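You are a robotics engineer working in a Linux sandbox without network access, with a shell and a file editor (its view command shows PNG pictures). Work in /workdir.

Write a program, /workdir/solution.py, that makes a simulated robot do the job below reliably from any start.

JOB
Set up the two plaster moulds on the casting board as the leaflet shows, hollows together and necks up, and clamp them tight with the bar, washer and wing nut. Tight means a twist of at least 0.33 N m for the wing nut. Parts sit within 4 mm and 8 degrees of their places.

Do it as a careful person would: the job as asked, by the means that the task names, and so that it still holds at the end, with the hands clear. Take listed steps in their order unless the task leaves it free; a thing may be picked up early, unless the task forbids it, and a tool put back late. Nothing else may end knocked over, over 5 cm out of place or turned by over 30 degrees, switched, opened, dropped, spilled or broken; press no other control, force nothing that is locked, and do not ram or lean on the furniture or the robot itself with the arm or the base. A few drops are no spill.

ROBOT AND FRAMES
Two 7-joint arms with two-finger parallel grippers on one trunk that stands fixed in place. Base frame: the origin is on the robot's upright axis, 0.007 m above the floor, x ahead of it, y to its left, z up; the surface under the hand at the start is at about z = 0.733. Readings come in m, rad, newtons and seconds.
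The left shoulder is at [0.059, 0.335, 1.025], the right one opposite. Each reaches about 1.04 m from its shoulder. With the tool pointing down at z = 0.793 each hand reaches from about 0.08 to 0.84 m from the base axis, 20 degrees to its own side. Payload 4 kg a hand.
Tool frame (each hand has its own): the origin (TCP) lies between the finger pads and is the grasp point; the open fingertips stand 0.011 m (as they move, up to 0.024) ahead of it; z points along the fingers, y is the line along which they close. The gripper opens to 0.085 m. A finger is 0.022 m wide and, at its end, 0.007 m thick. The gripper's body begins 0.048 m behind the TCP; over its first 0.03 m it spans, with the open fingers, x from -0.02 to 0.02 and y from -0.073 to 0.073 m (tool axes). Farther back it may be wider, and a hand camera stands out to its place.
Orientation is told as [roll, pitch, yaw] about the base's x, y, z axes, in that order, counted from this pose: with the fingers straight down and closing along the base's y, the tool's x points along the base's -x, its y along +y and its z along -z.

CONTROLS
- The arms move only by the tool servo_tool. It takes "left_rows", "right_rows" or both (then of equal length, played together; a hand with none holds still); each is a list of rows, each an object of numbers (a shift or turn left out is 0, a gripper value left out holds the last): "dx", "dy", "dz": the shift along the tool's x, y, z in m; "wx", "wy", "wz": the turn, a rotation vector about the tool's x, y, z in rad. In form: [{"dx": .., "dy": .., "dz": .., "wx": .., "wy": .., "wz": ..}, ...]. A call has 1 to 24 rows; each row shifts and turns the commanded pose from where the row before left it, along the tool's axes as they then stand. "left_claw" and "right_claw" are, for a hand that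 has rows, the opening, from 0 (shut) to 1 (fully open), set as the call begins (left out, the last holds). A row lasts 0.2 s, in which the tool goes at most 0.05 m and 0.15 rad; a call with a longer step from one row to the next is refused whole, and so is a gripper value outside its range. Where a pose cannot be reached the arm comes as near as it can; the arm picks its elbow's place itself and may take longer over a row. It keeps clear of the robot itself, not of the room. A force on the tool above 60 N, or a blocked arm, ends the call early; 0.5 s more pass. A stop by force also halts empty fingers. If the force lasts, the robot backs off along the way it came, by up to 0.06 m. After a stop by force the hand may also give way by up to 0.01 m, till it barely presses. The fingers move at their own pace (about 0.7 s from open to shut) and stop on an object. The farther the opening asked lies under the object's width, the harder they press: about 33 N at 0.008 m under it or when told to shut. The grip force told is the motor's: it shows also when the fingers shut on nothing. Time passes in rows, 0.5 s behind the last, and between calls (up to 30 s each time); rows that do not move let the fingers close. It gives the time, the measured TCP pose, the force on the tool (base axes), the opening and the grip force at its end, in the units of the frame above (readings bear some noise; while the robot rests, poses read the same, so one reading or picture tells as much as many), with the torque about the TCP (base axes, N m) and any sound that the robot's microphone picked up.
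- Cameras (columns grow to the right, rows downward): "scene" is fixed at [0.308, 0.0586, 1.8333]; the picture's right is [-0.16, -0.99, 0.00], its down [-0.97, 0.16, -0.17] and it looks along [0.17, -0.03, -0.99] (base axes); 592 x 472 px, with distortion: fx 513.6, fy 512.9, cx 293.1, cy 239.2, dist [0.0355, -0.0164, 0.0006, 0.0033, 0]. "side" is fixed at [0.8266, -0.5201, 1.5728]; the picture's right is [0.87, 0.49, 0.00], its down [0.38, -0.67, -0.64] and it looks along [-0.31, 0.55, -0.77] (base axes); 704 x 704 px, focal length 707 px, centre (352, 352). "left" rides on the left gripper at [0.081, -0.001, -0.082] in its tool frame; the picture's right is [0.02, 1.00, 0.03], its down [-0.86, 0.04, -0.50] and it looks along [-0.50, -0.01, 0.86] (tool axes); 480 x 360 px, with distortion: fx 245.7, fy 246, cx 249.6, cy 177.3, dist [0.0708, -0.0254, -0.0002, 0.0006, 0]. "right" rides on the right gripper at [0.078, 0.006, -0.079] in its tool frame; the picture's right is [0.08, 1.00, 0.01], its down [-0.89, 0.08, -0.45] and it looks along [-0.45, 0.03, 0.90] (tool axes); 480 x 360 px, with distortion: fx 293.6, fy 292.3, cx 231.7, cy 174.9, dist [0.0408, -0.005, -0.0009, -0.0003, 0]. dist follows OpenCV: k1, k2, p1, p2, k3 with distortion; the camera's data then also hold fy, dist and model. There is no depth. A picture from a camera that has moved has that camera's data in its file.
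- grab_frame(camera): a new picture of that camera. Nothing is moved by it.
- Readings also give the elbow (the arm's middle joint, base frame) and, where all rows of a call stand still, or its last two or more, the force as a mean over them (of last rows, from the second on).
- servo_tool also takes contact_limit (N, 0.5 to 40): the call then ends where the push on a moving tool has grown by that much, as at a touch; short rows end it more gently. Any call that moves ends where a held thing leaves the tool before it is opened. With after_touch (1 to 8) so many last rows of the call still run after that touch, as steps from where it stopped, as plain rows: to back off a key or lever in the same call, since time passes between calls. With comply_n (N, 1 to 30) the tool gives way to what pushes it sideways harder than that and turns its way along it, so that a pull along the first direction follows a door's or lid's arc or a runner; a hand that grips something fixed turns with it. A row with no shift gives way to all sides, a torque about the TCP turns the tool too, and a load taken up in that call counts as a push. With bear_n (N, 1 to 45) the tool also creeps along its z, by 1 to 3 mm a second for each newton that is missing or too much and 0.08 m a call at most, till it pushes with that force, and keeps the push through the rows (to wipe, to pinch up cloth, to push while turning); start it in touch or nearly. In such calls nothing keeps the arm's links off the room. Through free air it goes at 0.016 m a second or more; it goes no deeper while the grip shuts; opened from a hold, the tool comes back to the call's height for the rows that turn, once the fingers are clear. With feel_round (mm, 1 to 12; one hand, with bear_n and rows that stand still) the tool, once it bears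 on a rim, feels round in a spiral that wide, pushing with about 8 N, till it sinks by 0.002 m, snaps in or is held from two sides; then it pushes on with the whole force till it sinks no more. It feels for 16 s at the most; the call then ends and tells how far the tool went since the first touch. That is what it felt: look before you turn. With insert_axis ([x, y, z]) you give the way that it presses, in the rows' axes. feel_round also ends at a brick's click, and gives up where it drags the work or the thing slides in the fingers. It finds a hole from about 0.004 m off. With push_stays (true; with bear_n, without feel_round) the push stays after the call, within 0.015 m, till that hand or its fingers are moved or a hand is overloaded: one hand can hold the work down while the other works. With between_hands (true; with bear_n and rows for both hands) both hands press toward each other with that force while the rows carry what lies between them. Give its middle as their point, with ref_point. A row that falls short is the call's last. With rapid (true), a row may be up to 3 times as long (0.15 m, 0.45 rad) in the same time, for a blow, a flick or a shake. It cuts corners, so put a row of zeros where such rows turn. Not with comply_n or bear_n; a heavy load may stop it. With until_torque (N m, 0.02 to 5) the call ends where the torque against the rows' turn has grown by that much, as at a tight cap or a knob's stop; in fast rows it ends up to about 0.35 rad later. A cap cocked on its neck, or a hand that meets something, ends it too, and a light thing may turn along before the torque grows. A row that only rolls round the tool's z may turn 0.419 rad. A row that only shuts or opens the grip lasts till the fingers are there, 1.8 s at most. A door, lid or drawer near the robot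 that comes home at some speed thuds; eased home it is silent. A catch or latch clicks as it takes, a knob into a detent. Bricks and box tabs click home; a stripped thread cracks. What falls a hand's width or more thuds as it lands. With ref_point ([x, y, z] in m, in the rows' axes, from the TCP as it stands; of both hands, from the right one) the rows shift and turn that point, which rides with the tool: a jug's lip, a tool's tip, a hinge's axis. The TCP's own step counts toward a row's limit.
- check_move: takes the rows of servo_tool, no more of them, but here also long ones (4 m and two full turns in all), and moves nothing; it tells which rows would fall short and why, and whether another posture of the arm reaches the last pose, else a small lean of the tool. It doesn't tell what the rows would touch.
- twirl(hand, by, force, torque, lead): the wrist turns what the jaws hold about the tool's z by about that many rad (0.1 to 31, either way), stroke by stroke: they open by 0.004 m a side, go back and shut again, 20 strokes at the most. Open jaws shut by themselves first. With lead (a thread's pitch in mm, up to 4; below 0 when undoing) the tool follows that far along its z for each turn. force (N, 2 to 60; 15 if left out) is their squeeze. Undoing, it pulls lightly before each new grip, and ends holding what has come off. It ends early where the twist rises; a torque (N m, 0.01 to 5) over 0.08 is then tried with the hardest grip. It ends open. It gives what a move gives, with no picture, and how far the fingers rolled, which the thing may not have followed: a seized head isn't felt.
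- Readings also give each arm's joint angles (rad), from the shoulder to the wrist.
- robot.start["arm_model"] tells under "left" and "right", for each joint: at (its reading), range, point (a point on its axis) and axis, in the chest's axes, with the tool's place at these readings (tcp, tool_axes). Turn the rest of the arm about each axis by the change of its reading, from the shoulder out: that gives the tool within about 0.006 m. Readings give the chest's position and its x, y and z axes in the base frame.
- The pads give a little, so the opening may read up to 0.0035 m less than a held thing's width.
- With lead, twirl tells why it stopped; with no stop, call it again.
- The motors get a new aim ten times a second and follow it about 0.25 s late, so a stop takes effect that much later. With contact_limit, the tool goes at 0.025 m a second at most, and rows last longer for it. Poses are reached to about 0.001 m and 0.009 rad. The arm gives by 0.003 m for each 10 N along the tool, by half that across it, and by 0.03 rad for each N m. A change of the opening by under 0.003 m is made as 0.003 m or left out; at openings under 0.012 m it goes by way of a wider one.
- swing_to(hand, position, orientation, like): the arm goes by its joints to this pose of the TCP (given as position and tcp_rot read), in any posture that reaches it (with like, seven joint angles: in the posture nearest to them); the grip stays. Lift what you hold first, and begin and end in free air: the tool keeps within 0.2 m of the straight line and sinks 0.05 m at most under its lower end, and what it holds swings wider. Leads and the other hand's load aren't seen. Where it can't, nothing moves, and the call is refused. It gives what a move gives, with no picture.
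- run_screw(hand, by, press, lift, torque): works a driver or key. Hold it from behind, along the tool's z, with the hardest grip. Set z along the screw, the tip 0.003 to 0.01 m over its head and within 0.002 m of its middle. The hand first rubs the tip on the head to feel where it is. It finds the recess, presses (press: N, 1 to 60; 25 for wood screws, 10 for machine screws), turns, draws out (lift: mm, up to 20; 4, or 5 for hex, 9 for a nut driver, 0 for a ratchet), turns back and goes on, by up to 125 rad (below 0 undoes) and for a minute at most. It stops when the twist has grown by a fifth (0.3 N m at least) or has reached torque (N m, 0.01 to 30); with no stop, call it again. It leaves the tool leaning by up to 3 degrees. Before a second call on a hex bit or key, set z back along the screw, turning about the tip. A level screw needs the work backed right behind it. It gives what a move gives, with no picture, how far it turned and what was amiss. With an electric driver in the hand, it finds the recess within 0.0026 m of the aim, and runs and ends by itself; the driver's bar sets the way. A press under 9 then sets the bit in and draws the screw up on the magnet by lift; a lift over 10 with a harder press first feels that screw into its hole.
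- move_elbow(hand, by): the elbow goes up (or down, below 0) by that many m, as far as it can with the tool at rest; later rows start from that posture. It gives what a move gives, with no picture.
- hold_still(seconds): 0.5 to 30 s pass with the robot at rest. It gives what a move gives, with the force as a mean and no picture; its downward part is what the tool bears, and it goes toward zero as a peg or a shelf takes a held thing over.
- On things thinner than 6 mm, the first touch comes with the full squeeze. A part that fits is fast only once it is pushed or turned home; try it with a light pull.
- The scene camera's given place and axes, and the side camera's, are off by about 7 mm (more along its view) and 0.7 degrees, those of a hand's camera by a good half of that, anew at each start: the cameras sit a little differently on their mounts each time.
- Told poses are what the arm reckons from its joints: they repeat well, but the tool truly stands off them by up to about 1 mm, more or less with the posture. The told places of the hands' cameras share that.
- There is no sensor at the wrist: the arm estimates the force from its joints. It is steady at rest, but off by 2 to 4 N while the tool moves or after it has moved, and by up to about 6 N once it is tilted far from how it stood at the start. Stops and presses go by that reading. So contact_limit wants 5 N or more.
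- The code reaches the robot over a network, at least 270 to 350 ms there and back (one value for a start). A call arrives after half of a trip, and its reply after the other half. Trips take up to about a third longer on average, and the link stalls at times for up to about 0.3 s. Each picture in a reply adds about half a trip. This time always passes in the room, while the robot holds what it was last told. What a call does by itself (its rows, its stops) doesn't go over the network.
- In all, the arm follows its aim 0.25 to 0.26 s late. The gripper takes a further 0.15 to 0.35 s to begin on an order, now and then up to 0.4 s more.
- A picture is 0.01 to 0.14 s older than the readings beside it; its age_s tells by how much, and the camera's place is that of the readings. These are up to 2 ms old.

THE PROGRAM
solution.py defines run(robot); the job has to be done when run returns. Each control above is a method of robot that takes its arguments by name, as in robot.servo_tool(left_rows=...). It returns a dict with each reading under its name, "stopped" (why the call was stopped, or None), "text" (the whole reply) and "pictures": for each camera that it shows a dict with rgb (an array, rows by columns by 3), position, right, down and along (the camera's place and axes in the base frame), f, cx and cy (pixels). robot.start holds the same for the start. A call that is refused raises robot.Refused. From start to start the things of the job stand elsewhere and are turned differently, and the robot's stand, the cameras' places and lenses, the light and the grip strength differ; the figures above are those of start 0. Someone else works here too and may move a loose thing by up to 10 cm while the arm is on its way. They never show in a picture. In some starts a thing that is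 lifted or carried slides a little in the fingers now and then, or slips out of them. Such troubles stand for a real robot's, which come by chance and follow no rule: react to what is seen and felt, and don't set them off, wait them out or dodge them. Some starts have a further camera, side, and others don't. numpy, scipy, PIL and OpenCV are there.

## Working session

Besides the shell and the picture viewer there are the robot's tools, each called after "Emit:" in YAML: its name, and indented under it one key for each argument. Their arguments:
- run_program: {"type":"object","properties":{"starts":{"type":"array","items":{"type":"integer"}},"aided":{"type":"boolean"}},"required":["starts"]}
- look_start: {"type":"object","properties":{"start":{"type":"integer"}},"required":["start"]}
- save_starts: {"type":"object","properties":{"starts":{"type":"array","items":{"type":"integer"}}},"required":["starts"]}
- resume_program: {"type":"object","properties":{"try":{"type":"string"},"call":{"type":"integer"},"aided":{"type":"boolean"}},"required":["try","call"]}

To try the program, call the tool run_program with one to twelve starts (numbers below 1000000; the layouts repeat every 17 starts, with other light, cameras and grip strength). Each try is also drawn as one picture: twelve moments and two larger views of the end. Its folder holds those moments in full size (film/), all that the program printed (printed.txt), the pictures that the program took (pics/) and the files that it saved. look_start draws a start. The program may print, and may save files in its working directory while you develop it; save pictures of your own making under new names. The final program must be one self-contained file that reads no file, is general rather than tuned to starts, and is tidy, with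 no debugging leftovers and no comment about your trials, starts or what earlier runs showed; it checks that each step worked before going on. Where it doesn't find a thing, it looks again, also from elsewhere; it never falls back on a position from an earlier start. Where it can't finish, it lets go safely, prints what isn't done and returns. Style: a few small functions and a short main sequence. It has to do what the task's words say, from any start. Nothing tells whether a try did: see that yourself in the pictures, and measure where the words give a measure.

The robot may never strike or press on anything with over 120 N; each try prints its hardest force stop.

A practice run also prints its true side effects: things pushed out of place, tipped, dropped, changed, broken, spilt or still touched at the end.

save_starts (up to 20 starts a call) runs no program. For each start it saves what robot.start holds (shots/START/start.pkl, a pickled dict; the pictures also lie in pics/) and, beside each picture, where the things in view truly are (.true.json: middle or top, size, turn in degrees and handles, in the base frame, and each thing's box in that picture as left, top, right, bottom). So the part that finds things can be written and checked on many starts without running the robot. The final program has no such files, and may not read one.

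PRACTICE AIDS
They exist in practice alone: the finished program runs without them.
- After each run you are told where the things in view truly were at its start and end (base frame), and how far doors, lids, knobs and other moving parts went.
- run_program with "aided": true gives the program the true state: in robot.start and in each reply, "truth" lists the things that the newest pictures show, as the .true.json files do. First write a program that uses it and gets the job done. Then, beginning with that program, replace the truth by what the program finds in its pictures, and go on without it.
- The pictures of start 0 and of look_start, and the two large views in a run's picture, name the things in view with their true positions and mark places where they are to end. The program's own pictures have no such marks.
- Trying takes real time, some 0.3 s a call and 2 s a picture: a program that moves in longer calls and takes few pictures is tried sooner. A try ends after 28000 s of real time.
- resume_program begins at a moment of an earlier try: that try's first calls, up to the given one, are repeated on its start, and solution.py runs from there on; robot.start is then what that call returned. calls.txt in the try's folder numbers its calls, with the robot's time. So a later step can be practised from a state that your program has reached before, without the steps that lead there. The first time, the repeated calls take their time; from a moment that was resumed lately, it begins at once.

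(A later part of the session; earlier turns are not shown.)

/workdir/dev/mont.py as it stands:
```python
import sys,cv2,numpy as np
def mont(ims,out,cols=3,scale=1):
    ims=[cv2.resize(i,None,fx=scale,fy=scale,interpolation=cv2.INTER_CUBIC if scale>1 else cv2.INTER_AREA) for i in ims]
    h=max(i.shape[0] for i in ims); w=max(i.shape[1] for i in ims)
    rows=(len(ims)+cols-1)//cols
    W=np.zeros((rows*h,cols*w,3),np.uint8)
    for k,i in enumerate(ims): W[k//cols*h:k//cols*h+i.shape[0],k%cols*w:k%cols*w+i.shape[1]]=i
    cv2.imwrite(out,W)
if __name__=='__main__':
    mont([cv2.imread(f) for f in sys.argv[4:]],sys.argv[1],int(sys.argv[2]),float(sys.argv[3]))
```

```bash
cd /workdir && cat dev/hooks.py dev/build.py dev/ed.py dev/digest.py dev/errs.py dev/tr.sh dev/lib.py dev/r_go.py; ls runs | tail -30
```

```text
# ---- development hooks
import pickle, time, traceback, os, base64, io
np.set_printoptions(precision=1, suppress=True, linewidth=200)
LOG = open('log.txt', 'w'); CALLS = open('trace.txt', 'w'); STATE = dict(n=0, truth=[], all={}, t=0, pic=0)
def log(*a):
    print(f"[{STATE['n']}]", *a, file=LOG, flush=True)
class Spy:
    def __init__(s, r): s.r = r; s.start = r.start; s.Refused = r.Refused
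    def __getattr__(s, name):
        def f(**k):
            brief = {a: (b if not a.endswith('rows') else (len(b), [round(sum(r.get(c, 0) for r in b) * 1000, 1) for c in ('dx', 'dy', 'dz', 'wx', 'wy', 'wz')])) for a, b in k.items() if a not in ('like', 'position', 'orientation')}
            STATE['n'] += 1
            try: r = getattr(s.r, name)(**k)
            except s.r.Refused as e:
                print(STATE['n'], name, brief, 'REFUSED', e, file=CALLS, flush=True); log('REFUSED', name, e); raise
            h = k.get('hand') or ('left' if 'left_rows' in k else 'right')
            if name == 'grab_frame':
                STATE['truth'] = r.get('truth') or []
                for t in STATE['truth']: STATE['all'][(t['name'], round(t['centre'][0] * 50), round(t['centre'][1] * 50))] = t
                print(STATE['n'], 'look', k, file=CALLS, flush=True)
            else:
                print(STATE['n'], name[:5], brief, '-> t%.0f' % r['t'], np.array(r[h + '_position']) * 1000, 'F', r[h + '_wrist_force'], 'T', r[h + '_ft_torque'], 'o', r[h + '_opening'], 'g', r[h + '_grasp_force'], 'q', np.array(r[h + '_joint angles']), r['stopped'] or '', [l for l in r['text'].split('\n') if not l.startswith(('left_', 'right_', 'chest', 't:'))], file=CALLS, flush=True)
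            return r
        return f
def true_err(shape, pose, pool=None):
    name = {'washer': 'thrust washer'}.get(shape.name, shape.name)
    tt = [t for t in (STATE['truth'] if pool is None else pool) if t['name'] == name]
    if not tt: return '-'
    m = shape.middle(pose); t = min(tt, key=lambda t: norm(m - t['centre'])); per = shape.period or 1e-3
    dy = yaw_of(pose) - np.radians(t['yaw']) - (np.pi / 2 if name == 'wing nut' else 0)
    return f"err {(m - t['centre']) * 1000} yaw {np.degrees((dy + per / 2) % per - per / 2):.1f} tilt {np.degrees(np.arccos(min(pose[2, 2], 1))):.1f}/{t['tilt']}"
def snap(view, items, tag):
    z = 2; im = cv2.resize(np.ascontiguousarray(view.rgb[:, :, ::-1]), None, fx=z, fy=z, interpolation=cv2.INTER_CUBIC)
    for k, (shape, pose, o) in enumerate(items):
        for u in (visible_edges(view, shape, pose, o)[1] + 0.5) * z - 0.5: cv2.circle(im, tuple(np.round(u).astype(int)), 1, [(0, 255, 0), (0, 0, 255), (255, 0, 255), (255, 200, 0)][k % 4], -1)
    cv2.putText(im, f"{STATE['n']} {tag}", (5, 25), 0, 0.9, (0, 255, 255), 2)
    cv2.imwrite(f"o{STATE['n']:03d}_{tag}.jpg", im)
def log_found(found):
    for t in found: log('  found', t.shape.name, t.middle() * 1000, '%.2f' % t.score, true_err(t.shape, t.pose, STATE['all'].values()))
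def log_review(thing, best, wanted, view):
    d = apart(thing.shape, thing.pose, best.pose)
    if wanted or d > .005 or best.score < LIKELY[thing.shape.stuff]:
        log('   review' if wanted else '   other', thing.shape.name, '%.2f (%.2f %.2f) moved %.1f' % (best.score, *STATE['scores'], d * 1000), true_err(best.shape, best.pose))
        snap(view, [(best.shape, best.pose, ())], 'review' if wanted else 'other')
def log_move(m):
    a, b = m.thing.pose @ m.grasp, m.goal @ m.grasp
    log('MOVE', m.thing.shape.name, m.arm.name, 'seat' if m.seat else 'SIDE', 'cost %.2f' % m.cost, 'from', a[:3, 3] * 1000, 'to', b[:3, 3] * 1000, 'tilts', np.degrees(np.arcsin([a[2, 0], b[2, 0]])), 'w %.0f gap %.0f' % (m.width * 1000, m.gap * 1000), 'cpu %.0f' % time.process_time())
def log_held(view, m):
    p = view.tool @ inv(m.grasp); log('      ', true_err(m.thing.shape, p)); STATE['held'] = (m.thing.shape, p, ()); snap(view, [STATE['held']], 'held')
def log_track(view, seat, share, bench):
    log('   track %.2f' % share, true_err(seat.group[0].shape, seat.group[0].pose))
    snap(view, [(t.shape, t.pose, bench.things(but=t)) for t in seat.group], 'track')
def log_seated(bench, view, part, x, share):
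    log('   seated', part.shape.name, '%.2f' % share, x * 1000, 'goal', true_err(part.shape, part.pose)); snap(view, [(part.shape, part.pose @ nudge(x), bench.things(but=part))], 'seated')
def log_nut(arm, twist):
    v = arm.look(); t = {t['name']: t for t in STATE['truth']}
    n, b = t.get('wing nut'), t.get('casting board')
    log('   twist %.2f' % twist, *(('nut', np.array(n['centre']) * 1000, n['yaw'], n['tilt'], 'board', np.array(b['centre']) * 1000, b['yaw']) if n and b else ()), 'tcp', arm.pose[:3, 3] * 1000, '%.0f' % np.degrees(yaw_of(arm.pose)))
def checkpoint(bench, move=None):
    views, bench.views = bench.views, []
    with open(f"cp{STATE['n']:03d}.pkl", 'wb') as f: pickle.dump(_flat((bench, move)), f)
    bench.views = views
def _flat(root):
    objs = {}
    def walk(o):
        if isinstance(o, Spy): return ('$robot',)
        if isinstance(o, (Bench, Arm, Thing, Shape, Seat, Move, list)):
            if id(o) not in objs:
                objs[id(o)] = None
                objs[id(o)] = ('list', [walk(v) for v in o]) if isinstance(o, list) else (type(o).__name__, {k: walk(v) for k, v in vars(o).items() if k != 'reply'})
            return ('$ref', id(o))
        return ('$val', o)
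    return [walk(o) for o in root], objs
def _unflat(data, robot):
    roots, objs = data
    made = {k: [] if c == 'list' else object.__new__(globals()[c]) for k, (c, _) in objs.items()}
    def get(v): return robot if v[0] == '$robot' else made[v[1]] if v[0] == '$ref' else v[1]
    for k, (c, d) in objs.items():
        if c == 'list': made[k].extend(get(v) for v in d)
        else: vars(made[k]).update({a: get(v) for a, v in d.items()})
    return [get(r) for r in roots]
def restore(robot):
    import zlib
    bench, move = _unflat(pickle.loads(zlib.decompress(base64.b64decode(CHECKPOINT))), robot)
    for a in bench.arms: a.holding = a.holding * (abs(robot.start[a.name + "_opening"] - a.holding) < .005 if a.name + "_opening" in robot.start else 0); a.read(robot.hold_still(seconds=0.5))
    return bench, move
_run = run
def run(robot):
    try: (resumed if 'resumed' in globals() else _run)(Spy(robot))
    except Exception: log(traceback.format_exc()); print(traceback.format_exc()[-600:])
    log('END cpu %.0f' % time.process_time())
"""build.py final | dev | resume CHECKPOINT.pkl SCRIPT.py  -> /workdir/solution.py"""
import glob,sys,base64,zlib
mode=sys.argv[1]
src=''.join(l for f in sorted(glob.glob('/workdir/src/*.py')) for l in open(f) if mode!='final' or '# DEV' not in l)
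if mode!='final': src+=open('/workdir/dev/hooks.py').read()
if mode=='resume':
    src+='CHECKPOINT=%r\n'%base64.b64encode(zlib.compress(open(sys.argv[2],'rb').read())).decode()+open(sys.argv[3]).read()
compile(src,'solution.py','exec'); open('/workdir/solution.py','w').write(src); print(mode,len(src.split('\n')),'lines')
import glob
def rep(old,new,n=1):
    hits=[f for f in glob.glob('/workdir/src/*.py')+['/workdir/dev/hooks.py'] if old in open(f).read()]
    assert len(hits)==1,(len(hits),old[:70])
    s=open(hits[0]).read(); assert s.count(old)==n,(s.count(old),old[:70]); open(hits[0],'w').write(s.replace(old,new))
def redef(head,new):
    """Replaces the function or method whose def line starts with head."""
    hits=[f for f in glob.glob('/workdir/src/*.py') if '\n'+head in open(f).read()]
    assert len(hits)==1,(hits,head)
    L=open(hits[0]).read().split('\n'); i=next(k for k,l in enumerate(L) if l.startswith(head)); ind=len(head)-len(head.lstrip()); j=i+1
    while j<len(L) and (not L[j].strip() or len(L[j])-len(L[j].lstrip())>ind): j+=1
    while not L[j-1].strip(): j-=1
    if not new:
        while j<len(L) and not L[j].strip(): j+=1
    open(hits[0],'w').write('\n'.join(L[:i]+(new.strip('\n').split('\n') if new else [])+L[j:]))
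import sys,glob,re,numpy as np
for d in sorted(glob.glob(f'/workdir/runs/{sys.argv[1]}*'),key=lambda d:int(d.split('start')[1])):
    L=open(d+'/log.txt').read().split('\n'); out=[]; tw=[]; moves=0; last=None; picked=True
    for l in L:
        f=lambda p:[float(x) for x in re.search(p,l).group(1).split()]
        show=False
        if 'MOVE' in l:
            moves+=1
            if not picked: out.append('  not picked: '+last[:125])
            last=l; picked=False; show='SIDE' in l and 'nut' not in l
        elif 'held' in l: picked=True; x=f(r'\[([-\d. ]+)\]$'); show=f(r'share ([\d.]+)')[0]<.42 or max(np.abs(x[:3]))>2.5 or abs(x[4])>60
        elif ' review ' in l: show=f(r'moved ([\d.]+)')[0]>5 or f(r' ([\d.]+) \(')[0]<.45
        elif ' other ' in l: show=True
        elif 'track' in l: show=f(r'track ([\d.]+)')[0]<.42 or ('err' in l and max(np.abs(f(r'err \[([-\d. ]+)\]')))>1.9)
        elif 'over seat' in l: show=f(r'seat ([-\d.]+)')[0]>=2; l=l[:40]
        elif 'seated' in l: x=f(r' \[([-\d. ]+)\] goal'); show=f(r' ([\d.]+) \[')[0]<.42 or max(np.abs(x[:3]))>2 or max(np.abs(x[3:5]))>50
        elif 'twist' in l: tw.append(f(r'twist ([-\d.]+)')[0])
        elif 'found' in l: show=moves>0 and 'nut' not in l or ('err' in l and max(np.abs(f(r'err \[([-\d. ]+)\]')))>3)
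        elif 'calibrated' in l or ' err ' in l or 'END' in l or not l.strip(): pass
        else: show=True
        if show: out.append('  '+l[:135])
    T=open(d+'/trace.txt').read()
    print(d.split('/')[-1],'moves',moves,L[-2],'strokes',len(tw),tw[-3:],'sounds',re.findall(r'^(\d+) .*?((?:sound|heard)[^\]]{0,40})',T,re.M)[:8],'short',len(re.findall('out of reach',T)))
    n=int(sys.argv[2]) if len(sys.argv)>2 else 14
    print('\n'.join(out[:n]+(['  ... %d more'%(len(out)-n)] if len(out)>n else []))) if out else 0
import sys,glob,re,numpy as np,collections
np.set_printoptions(precision=1,suppress=True,linewidth=200)
D=collections.defaultdict(list)
for f in glob.glob(f'/workdir/runs/{sys.argv[1]}*/log.txt'):
    over=None
    for l in open(f):
        if 'over seat' in l: over=float(re.search(r'seat ([-\d.]+)',l).group(1))
        m=re.search(r'seated ([a-z ]+) ([\d.]+) .*goal err \[([-\d. ]+)\] yaw ([-\d.]+)',l)
        if m: D[m.group(1)+('' if over is not None else ' end')].append([float(x) for x in m.group(3).split()]+[float(m.group(4)),over or 0,float(m.group(2))*10]); over=None
for k,v in D.items(): v=np.array(v); print(f'{k:14s}',len(v),'mean',v.mean(0),'min',v.min(0),'max',v.max(0))
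#!/bin/bash
# tr.sh run from to
sed -n "$2,$3p" /workdir/runs/$1/trace.txt | sed 's/ q \[[^]]*\]//; s/\["[a-z]* joints[^"]*"//; s/; the commanded pose now[^[]*//; s/the force on the tool changed by as much as was asked/TOUCH/; s/_rows//; s/ (\(left\|right\) hand)//; s/\(claw.: 0\.[0-9][0-9]\)[0-9]*/\1/' | tr -d "'" | cut -c1-${4:-330}
import glob,sys,pickle,time
sys.path.insert(0,'/workdir/dev')
exec(''.join(l for f in sorted(glob.glob('/workdir/src/*.py')) for l in open(f) if '# DEV' not in l))
from mont import mont
from truth import truth
np.set_printoptions(precision=2,suppress=True,linewidth=200)
SCALES=np.array([100.,97.86,98.35,102.18,102.08,98.35,102.04,100.78,98.16,105.78,112.13,107.09,107.38,97.4,111.4,104.19,109.12])*0.00949
def S(s): return np.diag([s,s,s,1.])
def draw(view,items,z=2,crop=None,size=None):
    im=cv2.resize(np.ascontiguousarray(view.rgb[:,:,::-1]),None,fx=z,fy=z,interpolation=cv2.INTER_CUBIC); allp=[]
    for k,(shape,pose,*o) in enumerate(items):
        _,px,_=visible_edges(view,shape,pose,o[0] if o else ())
        for u in (px+0.5)*z-0.5: cv2.circle(im,tuple(np.round(u).astype(int)),1 if z>2 else 0,[(0,255,0),(0,0,255),(255,0,255),(255,200,0)][k%4],-1)
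        allp.append(px)
    if crop and len(allp[0]):
        p=allp[0]*z; c=(p.max(0)+p.min(0))/2; r=int((p.max(0)-p.min(0)).max()+crop*z)
        im=cv2.resize(cv2.getRectSubPix(im,(r,r),tuple(c)),(size,size),interpolation=cv2.INTER_AREA)
    return im
class FakeArm:
    def __init__(self,name): self.name=name; self.correction=np.eye(4); self.side=1 if name=='left' else -1
def load_shots(f):
    out=[]; arms={n:FakeArm(n) for n in('left','right')}
    for x in pickle.load(open(f,'rb')):
        T=np.eye(4); T[:3,:3]=x['R']; T[:3,3]=x['p']; a=arms[x['hand']]; a.pose=T; a.opening=x['opening']
        v=View(x['pic'],a); v.tag=x['tag']; v.name=x['hand']; v.opening=x['opening']; v.truth=x.get('truth'); out.append(v)
    return out
def load_run(run, start=None):
    """Views of a run from its pics/ and trace.txt, by call number."""
    import json,re,os
    from PIL import Image
    s=int(run.rstrip('/').split('start')[1]); st=pickle.load(open(f'/workdir/shots/{s}/start.pkl','rb'))
    arms={n:FakeArm(n) for n in('left','right')}; mount={}
    def told(p):
        T=shift(*p['position']); T[:3,:3]=Rotation.from_matrix(np.column_stack([p['right'],p['down'],p['along']])).as_matrix(); return T
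    for n in arms:
        T=shift(*st[n+'_position']); T[:3,:3]=Rotation.from_euler('xyz',st[n+'_tcp_rot']).as_matrix()@DOWN[:3,:3]; mount[n]=inv(T)@told(st['pictures'][n])
    files=sorted(f for f in glob.glob(run+'/pics/*.json') if not os.path.basename(f).startswith('000')); out={}; op={'left':.085,'right':.085}; k=0
    for l in open(run+'/trace.txt'):
        n='left' if 'left' in l.split('->')[0] else 'right'
        if ' look ' not in l[:12]:
            m=re.search(r' o ([\d.]+)',l); op[n]=float(m.group(1)) if m else op[n]; continue
        if k>=len(files): break
        p=json.load(open(files[k])); p['rgb']=np.array(Image.open(files[k][:-4]+'png').convert('RGB')); k+=1
        a=arms[n]; a.pose=told(p)@inv(mount[n]); a.opening=op[n]; out[int(l.split()[0])]=View(p,a)
    return out,list(arms.values())
def resumed(robot):
    bench, move = restore(robot)
    assemble(bench); tighten(bench)
    for arm in bench.arms: bench.park(arm)
006_start18
006_start27
006_start3
006_start5
007_start11
007_start16
007_start23
007_start31
007_start8
007_start9
008_start0
008_start10
008_start3
009_start3
010_start3
011_start3
012_start3
013_start3
014_start3
015_start3
016_start3
017_start3
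018_start0
018_start1
018_start10
018_start2
018_start4
018_start5
018_start6
018_start7
```

```bash
cd /workdir; ls dev; ls runs/018_start0 | head -30; ls runs/018_start0 | wc -l
```

```text
base.py
build.py
cal4.pkl
cal_1.pkl
cal_11.pkl
cal_15.pkl
cal_16.pkl
cal_18.pkl
cal_23.pkl
cal_27.pkl
cal_3.pkl
cal_31.pkl
cal_5.pkl
cal_8.pkl
cal_9.pkl
cam.py
collect.py
digest.py
ed.py
errs.py
hooks.py
lib.py
measure.py
mont.py
r_go.py
t_board.py
t_parts.py
t_plan.py
tr.sh
truth.py
calls.txt
cp032.pkl
cp052.pkl
cp060.pkl
cp096.pkl
cp102.pkl
cp121.pkl
cp140.pkl
cp159.pkl
cp163.pkl
cp180.pkl
cp202.pkl
cp224.pkl
cp246.pkl
cp269.pkl
cp292.pkl
cp315.pkl
cp336.pkl
cp359.pkl
cp407.pkl
cp455.pkl
cp503.pkl
cp551.pkl
cp575.pkl
cp587.pkl
cp593.pkl
cp607.pkl
cp611.pkl
cp622.pkl
cp628.pkl
216
```

```bash
cd /workdir && grep -n "" runs/018_start0/log.txt | awk -F'[][]' '$2>=570' | cut -c1-200; dev/tr.sh 018_start0 576 594 260
```

```text
293:[570]    held washer share 0.81 [ 0.  -0.1  0.1  0.4 10.5  0. ]
294:[570]        err [-0.  -0.7 -1.7] yaw 0.0 tilt 0.6/0
295:[570]    track 0.64 err [ 1.3 -0.1  0.3] yaw 0.4 tilt 0.0/0
296:[572]    over seat 0.3 None
297:[575]    seated washer 0.91 [ 0.1  0.3  0.   2.  13.1 -0. ] goal err [ 0.3 -1.1 -1.7] yaw 0.0 tilt 0.0/0
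298:[575] MOVE wing nut left SIDE cost 1.50 from [400.3 235.4 757.9] to [550.  279.9 760.1] tilts [-40.   54.9] w 43 gap 9 cpu 59
299:[580]    review wing nut 0.83 (0.83 0.66) moved 1.1 err [0.2 1.1 0.4] yaw 0.5 tilt 115.0/115
300:[582]    review wing nut 0.56 (0.41 0.66) moved 0.8 err [0.1 0.9 0.3] yaw -1.0 tilt 115.0/115
301:[587] MOVE wing nut left SIDE cost 1.50 from [400.3 236.3 757.9] to [550.  279.9 760.1] tilts [-40.   54.9] w 43 gap 9 cpu 60
302:[593]    review wing nut 0.53 (0.22 0.17) moved 47.9 err [ 2.6 -1.2 -0.7] yaw -12.0 tilt 115.0/98
303:[593] MOVE wing nut right SIDE cost 1.78 from [403.  270.1 758.5] to [608.6 286.  755.7] tilts [-30.   64.9] w 43 gap 9 cpu 61
304:[600]    review wing nut 0.67 (0.64 0.33) moved 2.8 err [ 1.1 -1.1 -0.8] yaw -8.6 tilt 115.0/98
305:[602]    review wing nut 0.59 (0.59 0.28) moved 4.0 err [ 2.5 -1.9 -0.7] yaw -14.9 tilt 115.0/98
306:[607] MOVE wing nut right SIDE cost 1.86 from [404.9 268.9 758.9] to [ 473.8 -161.6  753.8] tilts [-25.   69.9] w 43 gap 9 cpu 62
307:[611]    review wing nut 0.62 (0.46 0.36) moved 12.1 err [ 2.8  1.3 -0.7] yaw -7.6 tilt 115.0/98
308:[611] MOVE wing nut right SIDE cost 1.50 from [399.7 264.3 757.9] to [530.1 260.  760.1] tilts [-40.   54.9] w 43 gap 9 cpu 63
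309:[615]    review wing nut 0.70 (0.70 0.35) moved 4.7 err [ 1.3 -1.2 -0.9] yaw -12.5 tilt 115.0/98
310:[617]    review wing nut 0.53 (0.51 0.29) moved 8.2 err [-2.5  0.8 -1. ] yaw -2.2 tilt 115.0/98
311:[622] MOVE wing nut right SIDE cost 1.50 from [394.2 262.4 757.6] to [530.1 260.  760.1] tilts [-40.   54.9] w 43 gap 9 cpu 64
312:[628]    review wing nut 0.63 (0.24 0.18) moved 11.1 err [ 1.4 -1.5 -1.1] yaw -13.6 tilt 115.0/98
313:[628] MOVE wing nut right SIDE cost 1.53 from [404.  255.4 758.4] to [608.2 285.7 758.2] tilts [-35.   59.9] w 43 gap 9 cpu 65
314:[634]    review wing nut 0.68 (0.68 0.34) moved 1.7 err [ 1.3 -0.9 -1.3] yaw -10.7 tilt 115.0/98
315:[636]    review wing nut 0.50 (0.50 0.30) moved 4.9 err [ 3.8 -0.3 -1.2] yaw -17.0 tilt 115.0/98
316:[641] MOVE wing nut right SIDE cost 1.53 from [406.4 257.4 758.3] to [608.2 285.7 758.2] tilts [-35.   59.9] w 43 gap 9 cpu 66
317:[647]    review wing nut 0.56 (0.35 0.26) moved 23.0 err [ 3.   3.2 -1.2] yaw 12.0 tilt 115.0/98
318:[651] END cpu 66
576 swing {hand: right} -> t1296 [ 299.3 -579.8 1042.4] F [-0.1, 0.4, 0.9] T [-0.09, -0.11, 0.1] o 0.0382 g 0.1  []
577 swing {hand: left} -> t1302 [400.5 235.1 952.8] F [-1.4, 0.9, 1.4] T [-0.53, 0.28, 0.04] o 0.0523 g 0.1  []
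578 look {camera: left}
579 servo {left: (4, [64.1, 0.3, 76.7, -2.8, -0.1, -3.3]), left_claw: 0.71} -> t1304 [400.  236.7 852.8] F [-1.0, 0.7, 1.8] T [-0.43, 0.12, 0.04] o 0.0612 g 0.1  ]
580 look {camera: left}
581 servo {left: (5, [60.5, -0.4, 72.9, -2.2, 0.4, -3.9]), contact_limit: 7} -> t1309 [400.6 236.4 758.6] F [-1.4, 2.3, 0.4] T [-0.45, 0.04, -0.11] o 0.0612 g 0.1  ]
582 look {camera: left}
583 servo {left: (1, [0.4, 0.3, 0.2, 18.9, 0.9, 21.3]), contact_limit: 7} -> t1311 [400.7 235.2 758.7] F [-2.0, 2.5, 1.6] T [-0.57, 0.09, -0.11] o 0.0612 g 0.1  ]
584 servo {left: (13, [9.7, -0.0, 11.5, -0.0, 0.0, -0.0]), contact_limit: 6} -> t1313 [400.6 236.2 753.9] F [-1.3, 0.6, 1.1] T [-0.31, 0.11, -0.05] o 0.0616 g 0.4 stopped in row 8: TOUCH
585 servo {left: (1, [-2.5, 0.0, -2.9, -0.0, -0.0, 0.0])} -> t1314 [400.5 236.3 757.3] F [-1.1, 0.2, 0.7] T [-0.2, 0.19, -0.01] o 0.0612 g 0.1  ]
586 servo {left: (1, [0.0, 0.0, 0.0, 0.0, 0.0, 0.0]), left_claw: 0.36} -> t1316 [400.6 236.2 757.5] F [-0.3, -1.2, 1.5] T [-0.07, 0.23, 0.1] o 0.0312 g 0.2  ]
587 servo {left: (1, [0.0, 0.0, 0.0, 0.0, 0.0, 0.0]), left_claw: 0.71} -> t1318 [400.3 236.2 757.5] F [-0.7, 0.1, 0.3] T [-0.14, 0.16, 0.02] o 0.0612 g 0.0  ]
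588 servo {left: (3, [-19.3, 0.0, -22.9, 0.0, -0.0, 0.0])} -> t1320 [400.3 237.  787.8] F [-1.2, 0.7, -1.5] T [-0.06, 0.07, 0.03] o 0.0612 g 0.2  ]
589 servo {left: (6, [-106.6, -0.2, -127.2, -0.0, -1.0, 0.0])} -> t1322 [399.9 236.9 953.6] F [-1.3, 0.3, 0.9] T [-0.23, 0.11, -0.06] o 0.0612 g 0.1  ]
590 swing {hand: left} -> t1323 [400.1 236.6 953.1] F [-1.3, 0.5, 0.6] T [-0.26, 0.11, -0.07] o 0.0612 g 0.0  []
591 look {camera: left}
592 servo {left: (4, [64.6, -0.3, 76.7, 1.8, 1.9, 2.1]), left_claw: 0.71} -> t1325 [400.1 236.  853.2] F [-1.7, 1.9, 0.6] T [-0.38, -0.13, 0.01] o 0.0612 g 0.1  ]
593 look {camera: left}
594 servo {left: (3, [-19.3, 0.0, -23.0, 0.0, -0.0, 0.0])} -> t1328 [400.5 236.3 883.1] F [0.2, 0.6, 0.0] T [-0.14, 0.09, 0.07] o 0.0612 g 0.1  ]
```

```bash
cd /workdir && ls runs/018_start0/o5[789]* runs/018_start0/o6*; for r in runs/018_*; do echo $r; grep "MOVE wing" $r/log.txt | cut -c1-170; done
```

```text
runs/018_start0/o570_held.jpg
runs/018_start0/o570_track.jpg
runs/018_start0/o575_seated.jpg
runs/018_start0/o580_review.jpg
runs/018_start0/o582_review.jpg
runs/018_start0/o593_review.jpg
runs/018_start0/o600_review.jpg
runs/018_start0/o602_review.jpg
runs/018_start0/o611_review.jpg
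runs/018_start0/o615_review.jpg
runs/018_start0/o617_review.jpg
runs/018_start0/o628_review.jpg
runs/018_start0/o634_review.jpg
runs/018_start0/o636_review.jpg
runs/018_start0/o647_review.jpg
runs/018_start0
[575] MOVE wing nut left SIDE cost 1.50 from [400.3 235.4 757.9] to [550.  279.9 760.1] tilts [-40.   54.9] w 43 gap 9 cpu 59
[587] MOVE wing nut left SIDE cost 1.50 from [400.3 236.3 757.9] to [550.  279.9 760.1] tilts [-40.   54.9] w 43 gap 9 cpu 60
[593] MOVE wing nut right SIDE cost 1.78 from [403.  270.1 758.5] to [608.6 286.  755.7] tilts [-30.   64.9] w 43 gap 9 cpu 61
[607] MOVE wing nut right SIDE cost 1.86 from [404.9 268.9 758.9] to [ 473.8 -161.6  753.8] tilts [-25.   69.9] w 43 gap 9 cpu 62
[611] MOVE wing nut right SIDE cost 1.50 from [399.7 264.3 757.9] to [530.1 260.  760.1] tilts [-40.   54.9] w 43 gap 9 cpu 63
[622] MOVE wing nut right SIDE cost 1.50 from [394.2 262.4 757.6] to [530.1 260.  760.1] tilts [-40.   54.9] w 43 gap 9 cpu 64
[628] MOVE wing nut right SIDE cost 1.53 from [404.  255.4 758.4] to [608.2 285.7 758.2] tilts [-35.   59.9] w 43 gap 9 cpu 65
[641] MOVE wing nut right SIDE cost 1.53 from [406.4 257.4 758.3] to [608.2 285.7 758.2] tilts [-35.   59.9] w 43 gap 9 cpu 66
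runs/018_start1
[420] MOVE wing nut right SIDE cost 1.61 from [734.4 -45.5 775.2] to [ 478.2 -122.9  769.7] tilts [-25.   69.9] w 42 gap 9 cpu 35
[440] MOVE wing nut left seat cost 0.00 from [ 484.6 -113.2  779.9] to [556.3  94.1 934.6] tilts [0. 0.] w 42 gap 9 cpu 37
runs/018_start10
[253] MOVE wing nut left SIDE cost 7.04 from [ 281.  -114.9  771. ] to [604.  299.  771.7] tilts [0. 0.] w 48 gap 9 cpu 33
[273] MOVE wing nut left SIDE cost 1.50 from [605.  287.6 772.2] to [ 477.7 -174.   776.3] tilts [-40.   54.9] w 48 gap 9 cpu 35
[294] MOVE wing nut left seat cost 0.00 from [ 491.8 -174.8  778.7] to [495.3  75.2 955.5] tilts [0. 0.] w 48 gap 9 cpu 37
runs/018_start2
[312] MOVE wing nut left SIDE cost 7.21 from [728.9  57.9 762.7] to [656.5 251.7 763.6] tilts [10. 10.] w 42 gap 9 cpu 32
[331] MOVE wing nut left SIDE cost 6.99 from [659.3 249.1 761.7] to [576.  260.4 761.6] tilts [-0. -0.] w 42 gap 9 cpu 33
[352] MOVE wing nut left SIDE cost 1.50 from [574.7 268.4 762.9] to [ 576.2 -210.   762.2] tilts [-35.   59.9] w 42 gap 9 cpu 34
[360] MOVE wing nut left SIDE cost 1.50 from [572.4 265.4 762.9] to [ 576.2 -210.   762.2] tilts [-35.   59.9] w 42 gap 9 cpu 35
[364] MOVE wing nut left SIDE cost 1.50 from [575.5 268.9 762.9] to [ 576.2 -210.   762.2] tilts [-35.   59.9] w 42 gap 9 cpu 36
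[370] MOVE wing nut left SIDE cost 1.50 from [571.1 262.6 763.1] to [ 576.2 -210.   762.2] tilts [-35.   59.9] w 42 gap 9 cpu 37
[374] MOVE wing nut left SIDE cost 1.50 from [575.3 268.7 763.1] to [ 576.2 -210.   762.2] tilts [-35.   59.9] w 42 gap 9 cpu 38
[380] MOVE wing nut left SIDE cost 1.50 from [572.5 266.6 763.1] to [ 576.2 -210.   762.2] tilts [-35.   59.9] w 42 gap 9 cpu 39
[384] MOVE wing nut left SIDE cost 1.50 from [575.5 268.5 763.1] to [ 576.2 -210.   762.2] tilts [-35.   59.9] w 42 gap 9 cpu 39
[390] MOVE wing nut left SIDE cost 1.50 from [572.3 265.7 763.1] to [ 576.2 -210.   762.2] tilts [-35.   59.9] w 42 gap 9 cpu 40
[394] MOVE wing nut left SIDE cost 1.50 from [575.1 268.5 763.1] to [ 576.2 -210.   762.2] tilts [-35.   59.9] w 42 gap 9 cpu 41
[400] MOVE wing nut left SIDE cost 1.50 from [572.5 266.6 763.1] to [ 576.2 -210.   762.2] tilts [-35.   59.9] w 42 gap 9 cpu 42
[404] MOVE wing nut left SIDE cost 1.50 from [575.8 268.6 763.1] to [ 576.2 -210.   762.2] tilts [-35.   59.9] w 42 gap 9 cpu 43
[410] MOVE wing nut left SIDE cost 1.50 from [573.3 269.4 763.2] to [ 576.2 -210.   762.2] tilts [-35.   59.9] w 42 gap 9 cpu 44
[414] MOVE wing nut left SIDE cost 1.50 from [575.1 268.3 763.2] to [ 576.2 -210.   762.2] tilts [-35.   59.9] w 42 gap 9 cpu 45
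[425] MOVE wing nut left SIDE cost 1.45 from [576.9 271.4 761.1] to [ 578.7 -210.   767.5] tilts [ 50.  -44.9] w 42 gap 9 cpu 46
[429] MOVE wing nut left SIDE cost 1.46 from [564.5 267.2 762.9] to [ 577.3 -210.   761.6] tilts [-35.   59.9] w 42 gap 9 cpu 46
[448] MOVE wing nut right seat cost 0.00 from [ 590.5 -210.2  768.2] to [571.9  28.1 923.8] tilts [0. 0.] w 42 gap 9 cpu 48
runs/018_start4
[265] MOVE wing nut left SIDE cost 6.99 from [643.9  81.1 755.5] to [658.3  62.1 755.6] tilts [-0. -0.] w 44 gap 9 cpu 32
[284] MOVE wing nut left SIDE cost 6.99 from [659.5  59.1 755.6] to [652.3 142.1 755.6] tilts [0. 0.] w 44 gap 9 cpu 33
[305] MOVE wing nut left SIDE cost 7.01 from [652.6 140.9 755.5] to [647.7 142.1 755.6] tilts [0. 0.] w 44 gap 9 cpu 34
[326] MOVE wing nut left SIDE cost 6.99 from [648.  142.2 755.6] to [472.1 215.7 755.6] tilts [0. 0.] w 44 gap 9 cpu 35
[347] MOVE wing nut left SIDE cost 1.50 from [462.1 209.9 757. ] to [ 540.4 -270.   759.4] tilts [-40.   54.9] w 44 gap 9 cpu 37
[368] MOVE wing nut right seat cost 0.00 from [ 559.5 -270.8  762.7] to [510.2 -24.3 923.7] tilts [0. 0.] w 44 gap 9 cpu 38
[398] MOVE wing nut right seat cost 0.00 from [ 537.3 -354.6  762.3] to [510.2 -24.3 923.7] tilts [0. 0.] w 44 gap 9 cpu 43
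runs/018_start5
[271] MOVE wing nut left SIDE cost 1.53 from [489.8  66.6 762.9] to [441.6 -22.  761.8] tilts [-35.   59.9] w 42 gap 9 cpu 33
[293] MOVE wing nut left SIDE cost 1.50 from [440.6 -69.6 761.9] to [506.6 -52.  763.8] tilts [-40.   54.9] w 42 gap 9 cpu 35
[314] MOVE wing nut left seat cost 0.00 from [519.2 -43.  767.3] to [482.3 183.7 922.7] tilts [0. 0.] w 42 gap 9 cpu 36
runs/018_start6
[446] MOVE wing nut left SIDE cost 1.50 from [434.4 -84.5 764.5] to [ 559.  -340.2  767. ] tilts [-40.   54.9] w 44 gap 9 cpu 34
[466] MOVE wing nut right seat cost 0.00 from [ 573.2 -347.   770.2] to [ 555.3 -106.3  931. ] tilts [0. 0.] w 44 gap 9 cpu 35
[475] MOVE wing nut right seat cost 0.00 from [ 500.8 -343.2  770.1] to [ 555.3 -106.3  931. ] tilts [0. 0.] w 44 gap 9 cpu 36
runs/018_start7
[329] MOVE wing nut right SIDE cost 1.50 from [399.6 173.  763. ] to [582.6 274.  762.6] tilts [-35.   59.9] w 44 gap 9 cpu 33
[349] MOVE wing nut left seat cost 0.00 from [597.1 273.8 768.4] to [542.2  52.7 927.8] tilts [0. 0.] w 44 gap 9 cpu 34
```

```bash
cd /workdir && ls runs/018_start0/pics | tail -60 | head -30; grep -n "^58[0-9]\|^59[0-4]" runs/018_start0/calls.txt | cut -c1-150; python3 dev/mont.py /tmp/m.jpg 2 0.6 runs/018_start0/o580_review.jpg runs/018_start0/o582_review.jpg runs/018_start0/o593_review.jpg runs/018_start0/o602_review.jpg
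```

```text
583_right.json
583_right.png
589_right.json
589_right.png
592_right.json
592_right.png
598_right.json
598_right.png
603_right.json
603_right.png
607_right.json
607_right.png
610_right.json
610_right.png
612_right.json
612_right.png
620_right.json
620_right.png
623_right.json
623_right.png
628_right.json
628_right.png
631_left.json
631_left.png
633_left.json
633_left.png
635_left.json
635_left.png
644_left.json
644_left.png
580:580 1304.2 s grab_frame
581:581 1309.0 s servo_tool
582:582 1309.4 s grab_frame
583:583 1310.8 s servo_tool
584:584 1313.3 s servo_tool
585:585 1314.3 s servo_tool
586:586 1316.2 s servo_tool
587:587 1317.8 s servo_tool
588:588 1320.1 s servo_tool
589:589 1322.1 s servo_tool
590:590 1323.2 s swing_to
591:591 1323.5 s grab_frame
592:592 1325.3 s servo_tool
593:593 1325.7 s grab_frame
594:594 1328.1 s servo_tool
```

View /tmp/m.jpg

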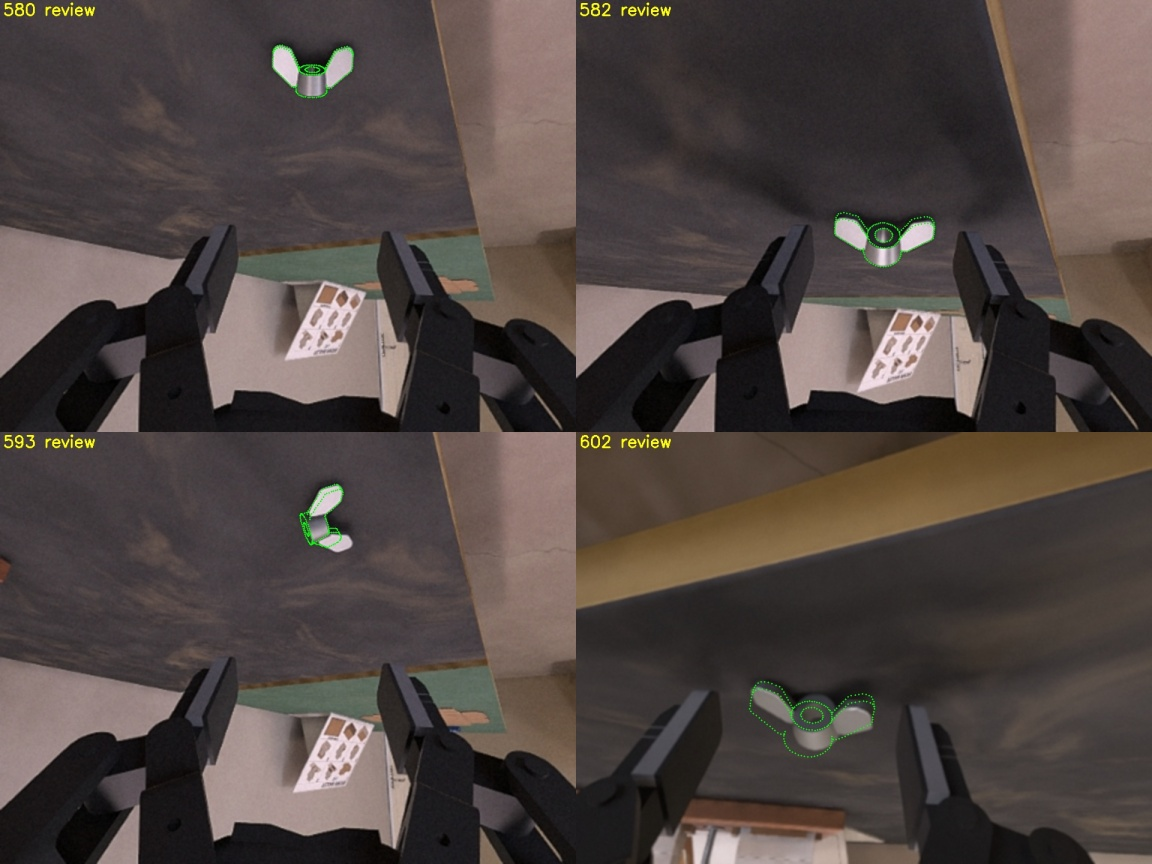

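```bash
cd /workdir && grep -h REFUSED runs/018_*/trace.txt runs/00[89]_*/trace.txt runs/01[0-7]_*/trace.txt | cut -c1-400; dev/tr.sh 018_start5 281 293 330;  sed -n 281,293p runs/018_start5/trace.txt | grep -o " q \[[^]]*\]"
```

```text
284 swing_to {'hand': 'left'} REFUSED it found no way there; nothing moved
281 servo {left: (1, [0.0, 0.0, 0.0, 0.0, 0.0, 0.0]), left_claw: 0.35} -> t659 [489.7  66.7 762.1] F [0.3, 2.6, -2.8] T [-0.44, -0.14, -0.21] o 0.042 g 39.2  ]
282 servo {left: (3, [-17.2, -0.1, -24.6, -0.0, 0.0, 0.0])} -> t660 [490.3  66.2 792.2] F [1.0, 1.6, -2.4] T [-0.38, 0.18, -0.01] o 0.042 g 39.6  ]
283 servo {left: (6, [-94.2, -0.2, -135.5, -1.0, -0.0, 0.0])} -> t663 [489.6  66.  956.9] F [1.2, 1.5, -2.9] T [-0.27, 0.23, -0.07] o 0.042 g 39.1  ]
284 swing_to {hand: left} REFUSED it found no way there; nothing moved
285 servo {left: (21, [-27.5, -66.5, -51.1, -489.6, 960.7, 2199.9])} -> t668 [455.    4.1 955.5] F [1.2, 0.7, -2.4] T [-0.03, 0.29, 0.15] o 0.042 g 39.0  [left hand out of reach, approached as far as the arm can: row 16 (row 16: joint 6, 7 at its end (1 is at the shoulder); short by 0.005 m and 0.105 rad), "left joints allow a t
286 look {camera: left}
287 servo {left: (10, [-151.5, -49.3, 92.8, -149.8, 299.3, 641.7]), contact_limit: 7} -> t670 [452.2   4.1 944.8] F [1.5, -0.5, -1.0] T [-0.05, 0.38, 0.32] o 0.042 g 39.1  [left hand out of reach, approached as far as the arm can: row 1 (row 1: joint 6, 7 at its end (1 is at the shoulder); short by 0.009 m and 0.035 rad), "left 
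288 servo {left: (24, [-53.6, -25.6, 40.1, -56.4, 117.7, 251.3]), contact_limit: 7} -> t674 [442.3   2.8 900.7] F [3.0, -0.4, -2.1] T [0.21, 0.33, 0.39] o 0.042 g 40.0  [left hand out of reach, approached as far as the arm can: row 19 (row 19: joint 6, 7 at its end (1 is at the shoulder); short by 0.003 m and 0.017 rad), "left j
289 servo {left: (24, [-62.8, -13.0, 32.1, -56.4, 117.7, 251.3]), contact_limit: 7} -> t676 [441.4   3.2 894.6] F [3.3, 0.1, -1.8] T [-0.03, 0.49, 0.67] o 0.042 g 39.1  [left hand out of reach, approached as far as the arm can: row 3 (row 3: joint 6, 7 at its end (1 is at the shoulder); short by 0.003 m and 0.017 rad), "left joi
290 servo {left: (11, [-30.6, -1.1, 12.0, -25.8, 53.9, 115.2]), contact_limit: 7} -> t677 [440.2   2.7 891.1] F [2.2, 0.5, -2.6] T [0.06, 0.15, 0.33] o 0.042 g 38.7  [left hand out of reach, approached as far as the arm can: row 2 (row 2: joint 6, 7 at its end (1 is at the shoulder); short by 0.003 m and 0.017 rad), "left joints
291 servo {left: (1, [0.0, 0.0, 0.0, 0.0, 0.0, 0.0]), left_claw: 0.64} -> t678 [440.2   2.6 891.2] F [2.4, 0.6, -2.6] T [0.09, 0.16, 0.34] o 0.0552 g 0.0  , heard: thud]
292 servo {left: (5, [46.0, 24.4, -46.8, 0.0, 0.0, 0.0])} -> t680 [440.1   2.8 898.7] F [1.2, -0.7, -4.0] T [0.28, 0.01, -0.13] o 0.0552 g 0.0  [left hand out of reach, approached as far as the arm can: row 1 (row 1: joint 6, 7 at its end (1 is at the shoulder); short by 0.007 m and 0.0 rad), "left joints allow a turn about the 
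293 look {camera: left}
 q [0.9 0.8 0.1 2.1 2.1 0.4 0.2]
 q [1.  0.7 0.2 2.1 2.  0.3 0.4]
 q [ 0.8  0.3 -0.   2.   0.9  0.6  1.6]
 q [ 0.6  1.1 -1.1  1.1  1.2  2.1  3.1]
 q [ 0.6  1.1 -1.1  1.2  1.2  2.   3.1]
 q [ 0.7  1.2 -1.1  1.2  1.3  2.   3.1]
 q [ 0.7  1.2 -1.1  1.2  1.3  2.   3.1]
 q [ 0.7  1.2 -1.1  1.2  1.3  2.1  3.1]
 q [ 0.7  1.2 -1.1  1.2  1.3  2.   3.1]
 q [ 0.7  1.2 -1.1  1.2  1.3  2.1  3.1]
```

```bash
cd /workdir && cat dev/t_plan.py; cat dev/t_parts.py; cat dev/truth.py
```

```text
from lib import *
import lib
class R: start=pickle.load(open('/workdir/shots/0/start.pkl','rb'))
def bench_of(s):
    T={}
    for k in [s]+[int(d.split('/')[-1]) for d in glob.glob('/workdir/shots/*') if int(d.split('/')[-1])%17==s]:
        for t in truth(k): 
            if not any(u['name']==t['name'] and norm(np.subtract(u['centre'],t['centre']))<.02 for u in T.values()): T[len(T)]=t
    T=list(T.values()); b=Bench(R); tb=[t for t in T if t['name']=='casting board'][0]; z=tb['foot_top_z'][0]; b.table=z
    B=board_shape(); B.rescale(SCALES[s]); b.standing=[Thing(B,level(*tb['centre'][:2],z,np.radians(tb['yaw'])))]
    for t in T:
        if t['name']=='leaflet': b.standing.append(Thing(leaflet_shape(),level(*t['centre'][:2],z,np.radians((t['yaw']+45)%90-45))@shift(-.0965)))
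    b.steps=leaflet_steps(b.standing[0],SCALES[s]); SH={x.shape.name.split()[-1]:x.shape for st in b.steps for x in st}
    for t in T:
        k=t['name'].split()[-1]
        if k in SH: b.loose.append(Thing(SH[k],level(*t['centre'][:2],0,np.radians(t['yaw']+(90 if k=='nut' else 0)))@resting(SH[k],SH[k].rests[k=='nut'],z)))
    b.area=np.concatenate([apply(t.pose,corners(t.shape.boxes)[0]) for t in b.things()])
    return b
def simulate(b):
    o=''
    for step in b.steps:
        for _ in range(6):
            seats=[x for x in step if not x.part]
            if not seats: break
            t0=time.time()
            try: m=next_move(b,seats)
            except (Stuck,IndexError) as e: return o+f' STUCK {e}'
            a,c=m.thing.pose@m.grasp,m.goal@m.grasp; ti=np.degrees(np.arcsin([a[2,0],c[2,0]]))
            o+=f" {m.thing.shape.name.split()[-1][0]}{m.arm.name[0].upper()}"+(f"{m.cost:.1f}" if m.cost>.05 else '')+(f"t{ti[0]:.0f}" if abs(ti[0])>1 else '')+('g' if m.gap<.005 else '')
            if m.seat: b.loose.remove(m.thing); m.seat.part=Thing(m.thing.shape,m.seat.pose()); m.seat.joins.append(m.seat.part); b.standing.append(m.seat.part)
            else:
                o+=f"[SIDE t{ti[1]:.0f} up{m.goal[2,2]:.2f} {time.time()-t0:.0f}s]"; m.thing.pose=m.goal if m.goal[2,2]<.9 else level(*m.goal[:2,3],b.table,yaw_of(m.goal))
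    return o
if __name__=='__main__':
    for s in map(int,sys.argv[1:]): b=bench_of(s); print(s,len(b.things()),simulate(b),flush=True)
from lib import *
NAMES={'washer':'thrust washer'}
def setup(f):
    s=int(f.split('start')[1].split('/')[0]); V=load_shots(f); arms=sorted({v.arm for v in V},key=lambda a:a.name)
    SH={k:globals()[k+'_shape']() for k in 'board foot half collar bar washer nut'.split()}
    SV=[v for v in V if v.tag=='survey']; P=find_board(SV,SH['board'])
    P,sc,q=calibrate([v for v in V if v.tag=='calib']+[v for v in SV if v.offside(P[:3,3])<0.45],arms,SH['board'],P)
    for v in V: v.pose=v.told@v.arm.correction
    for h in SH.values(): h.rescale(sc)
    leaf=leaflet_shape(); LP=find_leaflet([v for v in V if v.tag in('survey','calib')],leaf,P[2,3])
    T={}
    for v in V[:8]:
        for t in v.truth: T[(t['name'],round(t['centre'][0]*100),round(t['centre'][1]*100))]=t
    return s,V,Thing(SH['board'],P),Thing(leaf,LP),SH,list(T.values()),sc,q
def err(t,T):
    tt=min([x for x in T if x['name']==NAMES.get(t.shape.name,t.shape.name)],key=lambda x:norm(t.middle()[:2]-x['centre'][:2]))
    per=t.shape.period or 1e-3; dy=yaw_of(t.pose)-np.radians(tt['yaw'])
    if t.shape.name=='wing nut': dy-=np.pi/2; per=2*np.pi
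    return norm(t.middle()[:2]-tt['centre'][:2])*1000,abs(np.degrees((dy+per/2)%per-per/2))
if __name__=='__main__':
  for f in sorted(glob.glob('/workdir/runs/00[67]*/shots.pkl')):
    if len(sys.argv)>1 and f.split('start')[1].split('/')[0] not in sys.argv[1:]: continue
    t0=time.time(); s,V,B,L,SH,T,sc,q=setup(f); SV=[v for v in V if v.tag=='survey']+[v for v in V if v.tag=='calib'][:3]; t1=time.time()
    tb=[t for t in T if t['name']=='casting board'][0]
    F=find_things(SV,[SH[k] for k in 'foot foot half half half half collar collar bar washer nut'.split()],B.pose[2,3],[B,L])
    print(s,(B.pose[:3,3]-[*tb['centre'][:2],tb['foot_top_z'][0]])*1000,'sc %.2f%% q%.2f'%((sc-SCALES[s%17])*100,q),len(F),' '.join(f"{t.shape.name.split()[-1][0]}{t.score:.2f}"+('' if e[0]<3 and e[1]<4 else '(!%.0f %.0f)'%e) for t in F for e in [err(t,T)]),'%.0f %.0fs'%(t1-t0,time.time()-t1),flush=True)
import json,glob,sys
def truth(s):
    out={}
    for f in sorted(glob.glob(f'/workdir/shots/{s}/pics/*.true.json')):
        for t in json.load(open(f))['things']:
            out[(t['name'],tuple(t['centre']))]=t
    return sorted(out.values(),key=lambda t:t['name'])
if __name__=='__main__':
    for s in sys.argv[1:]:
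        print('start',s)
        for t in truth(s): print('  ',t['name'],t['centre'],t['size'],t['yaw'],t['tilt'],t['foot_top_z'],{k:v for k,v in t.items() if k not in('name','centre','size','yaw','tilt','foot_top_z','box')} or '')
```

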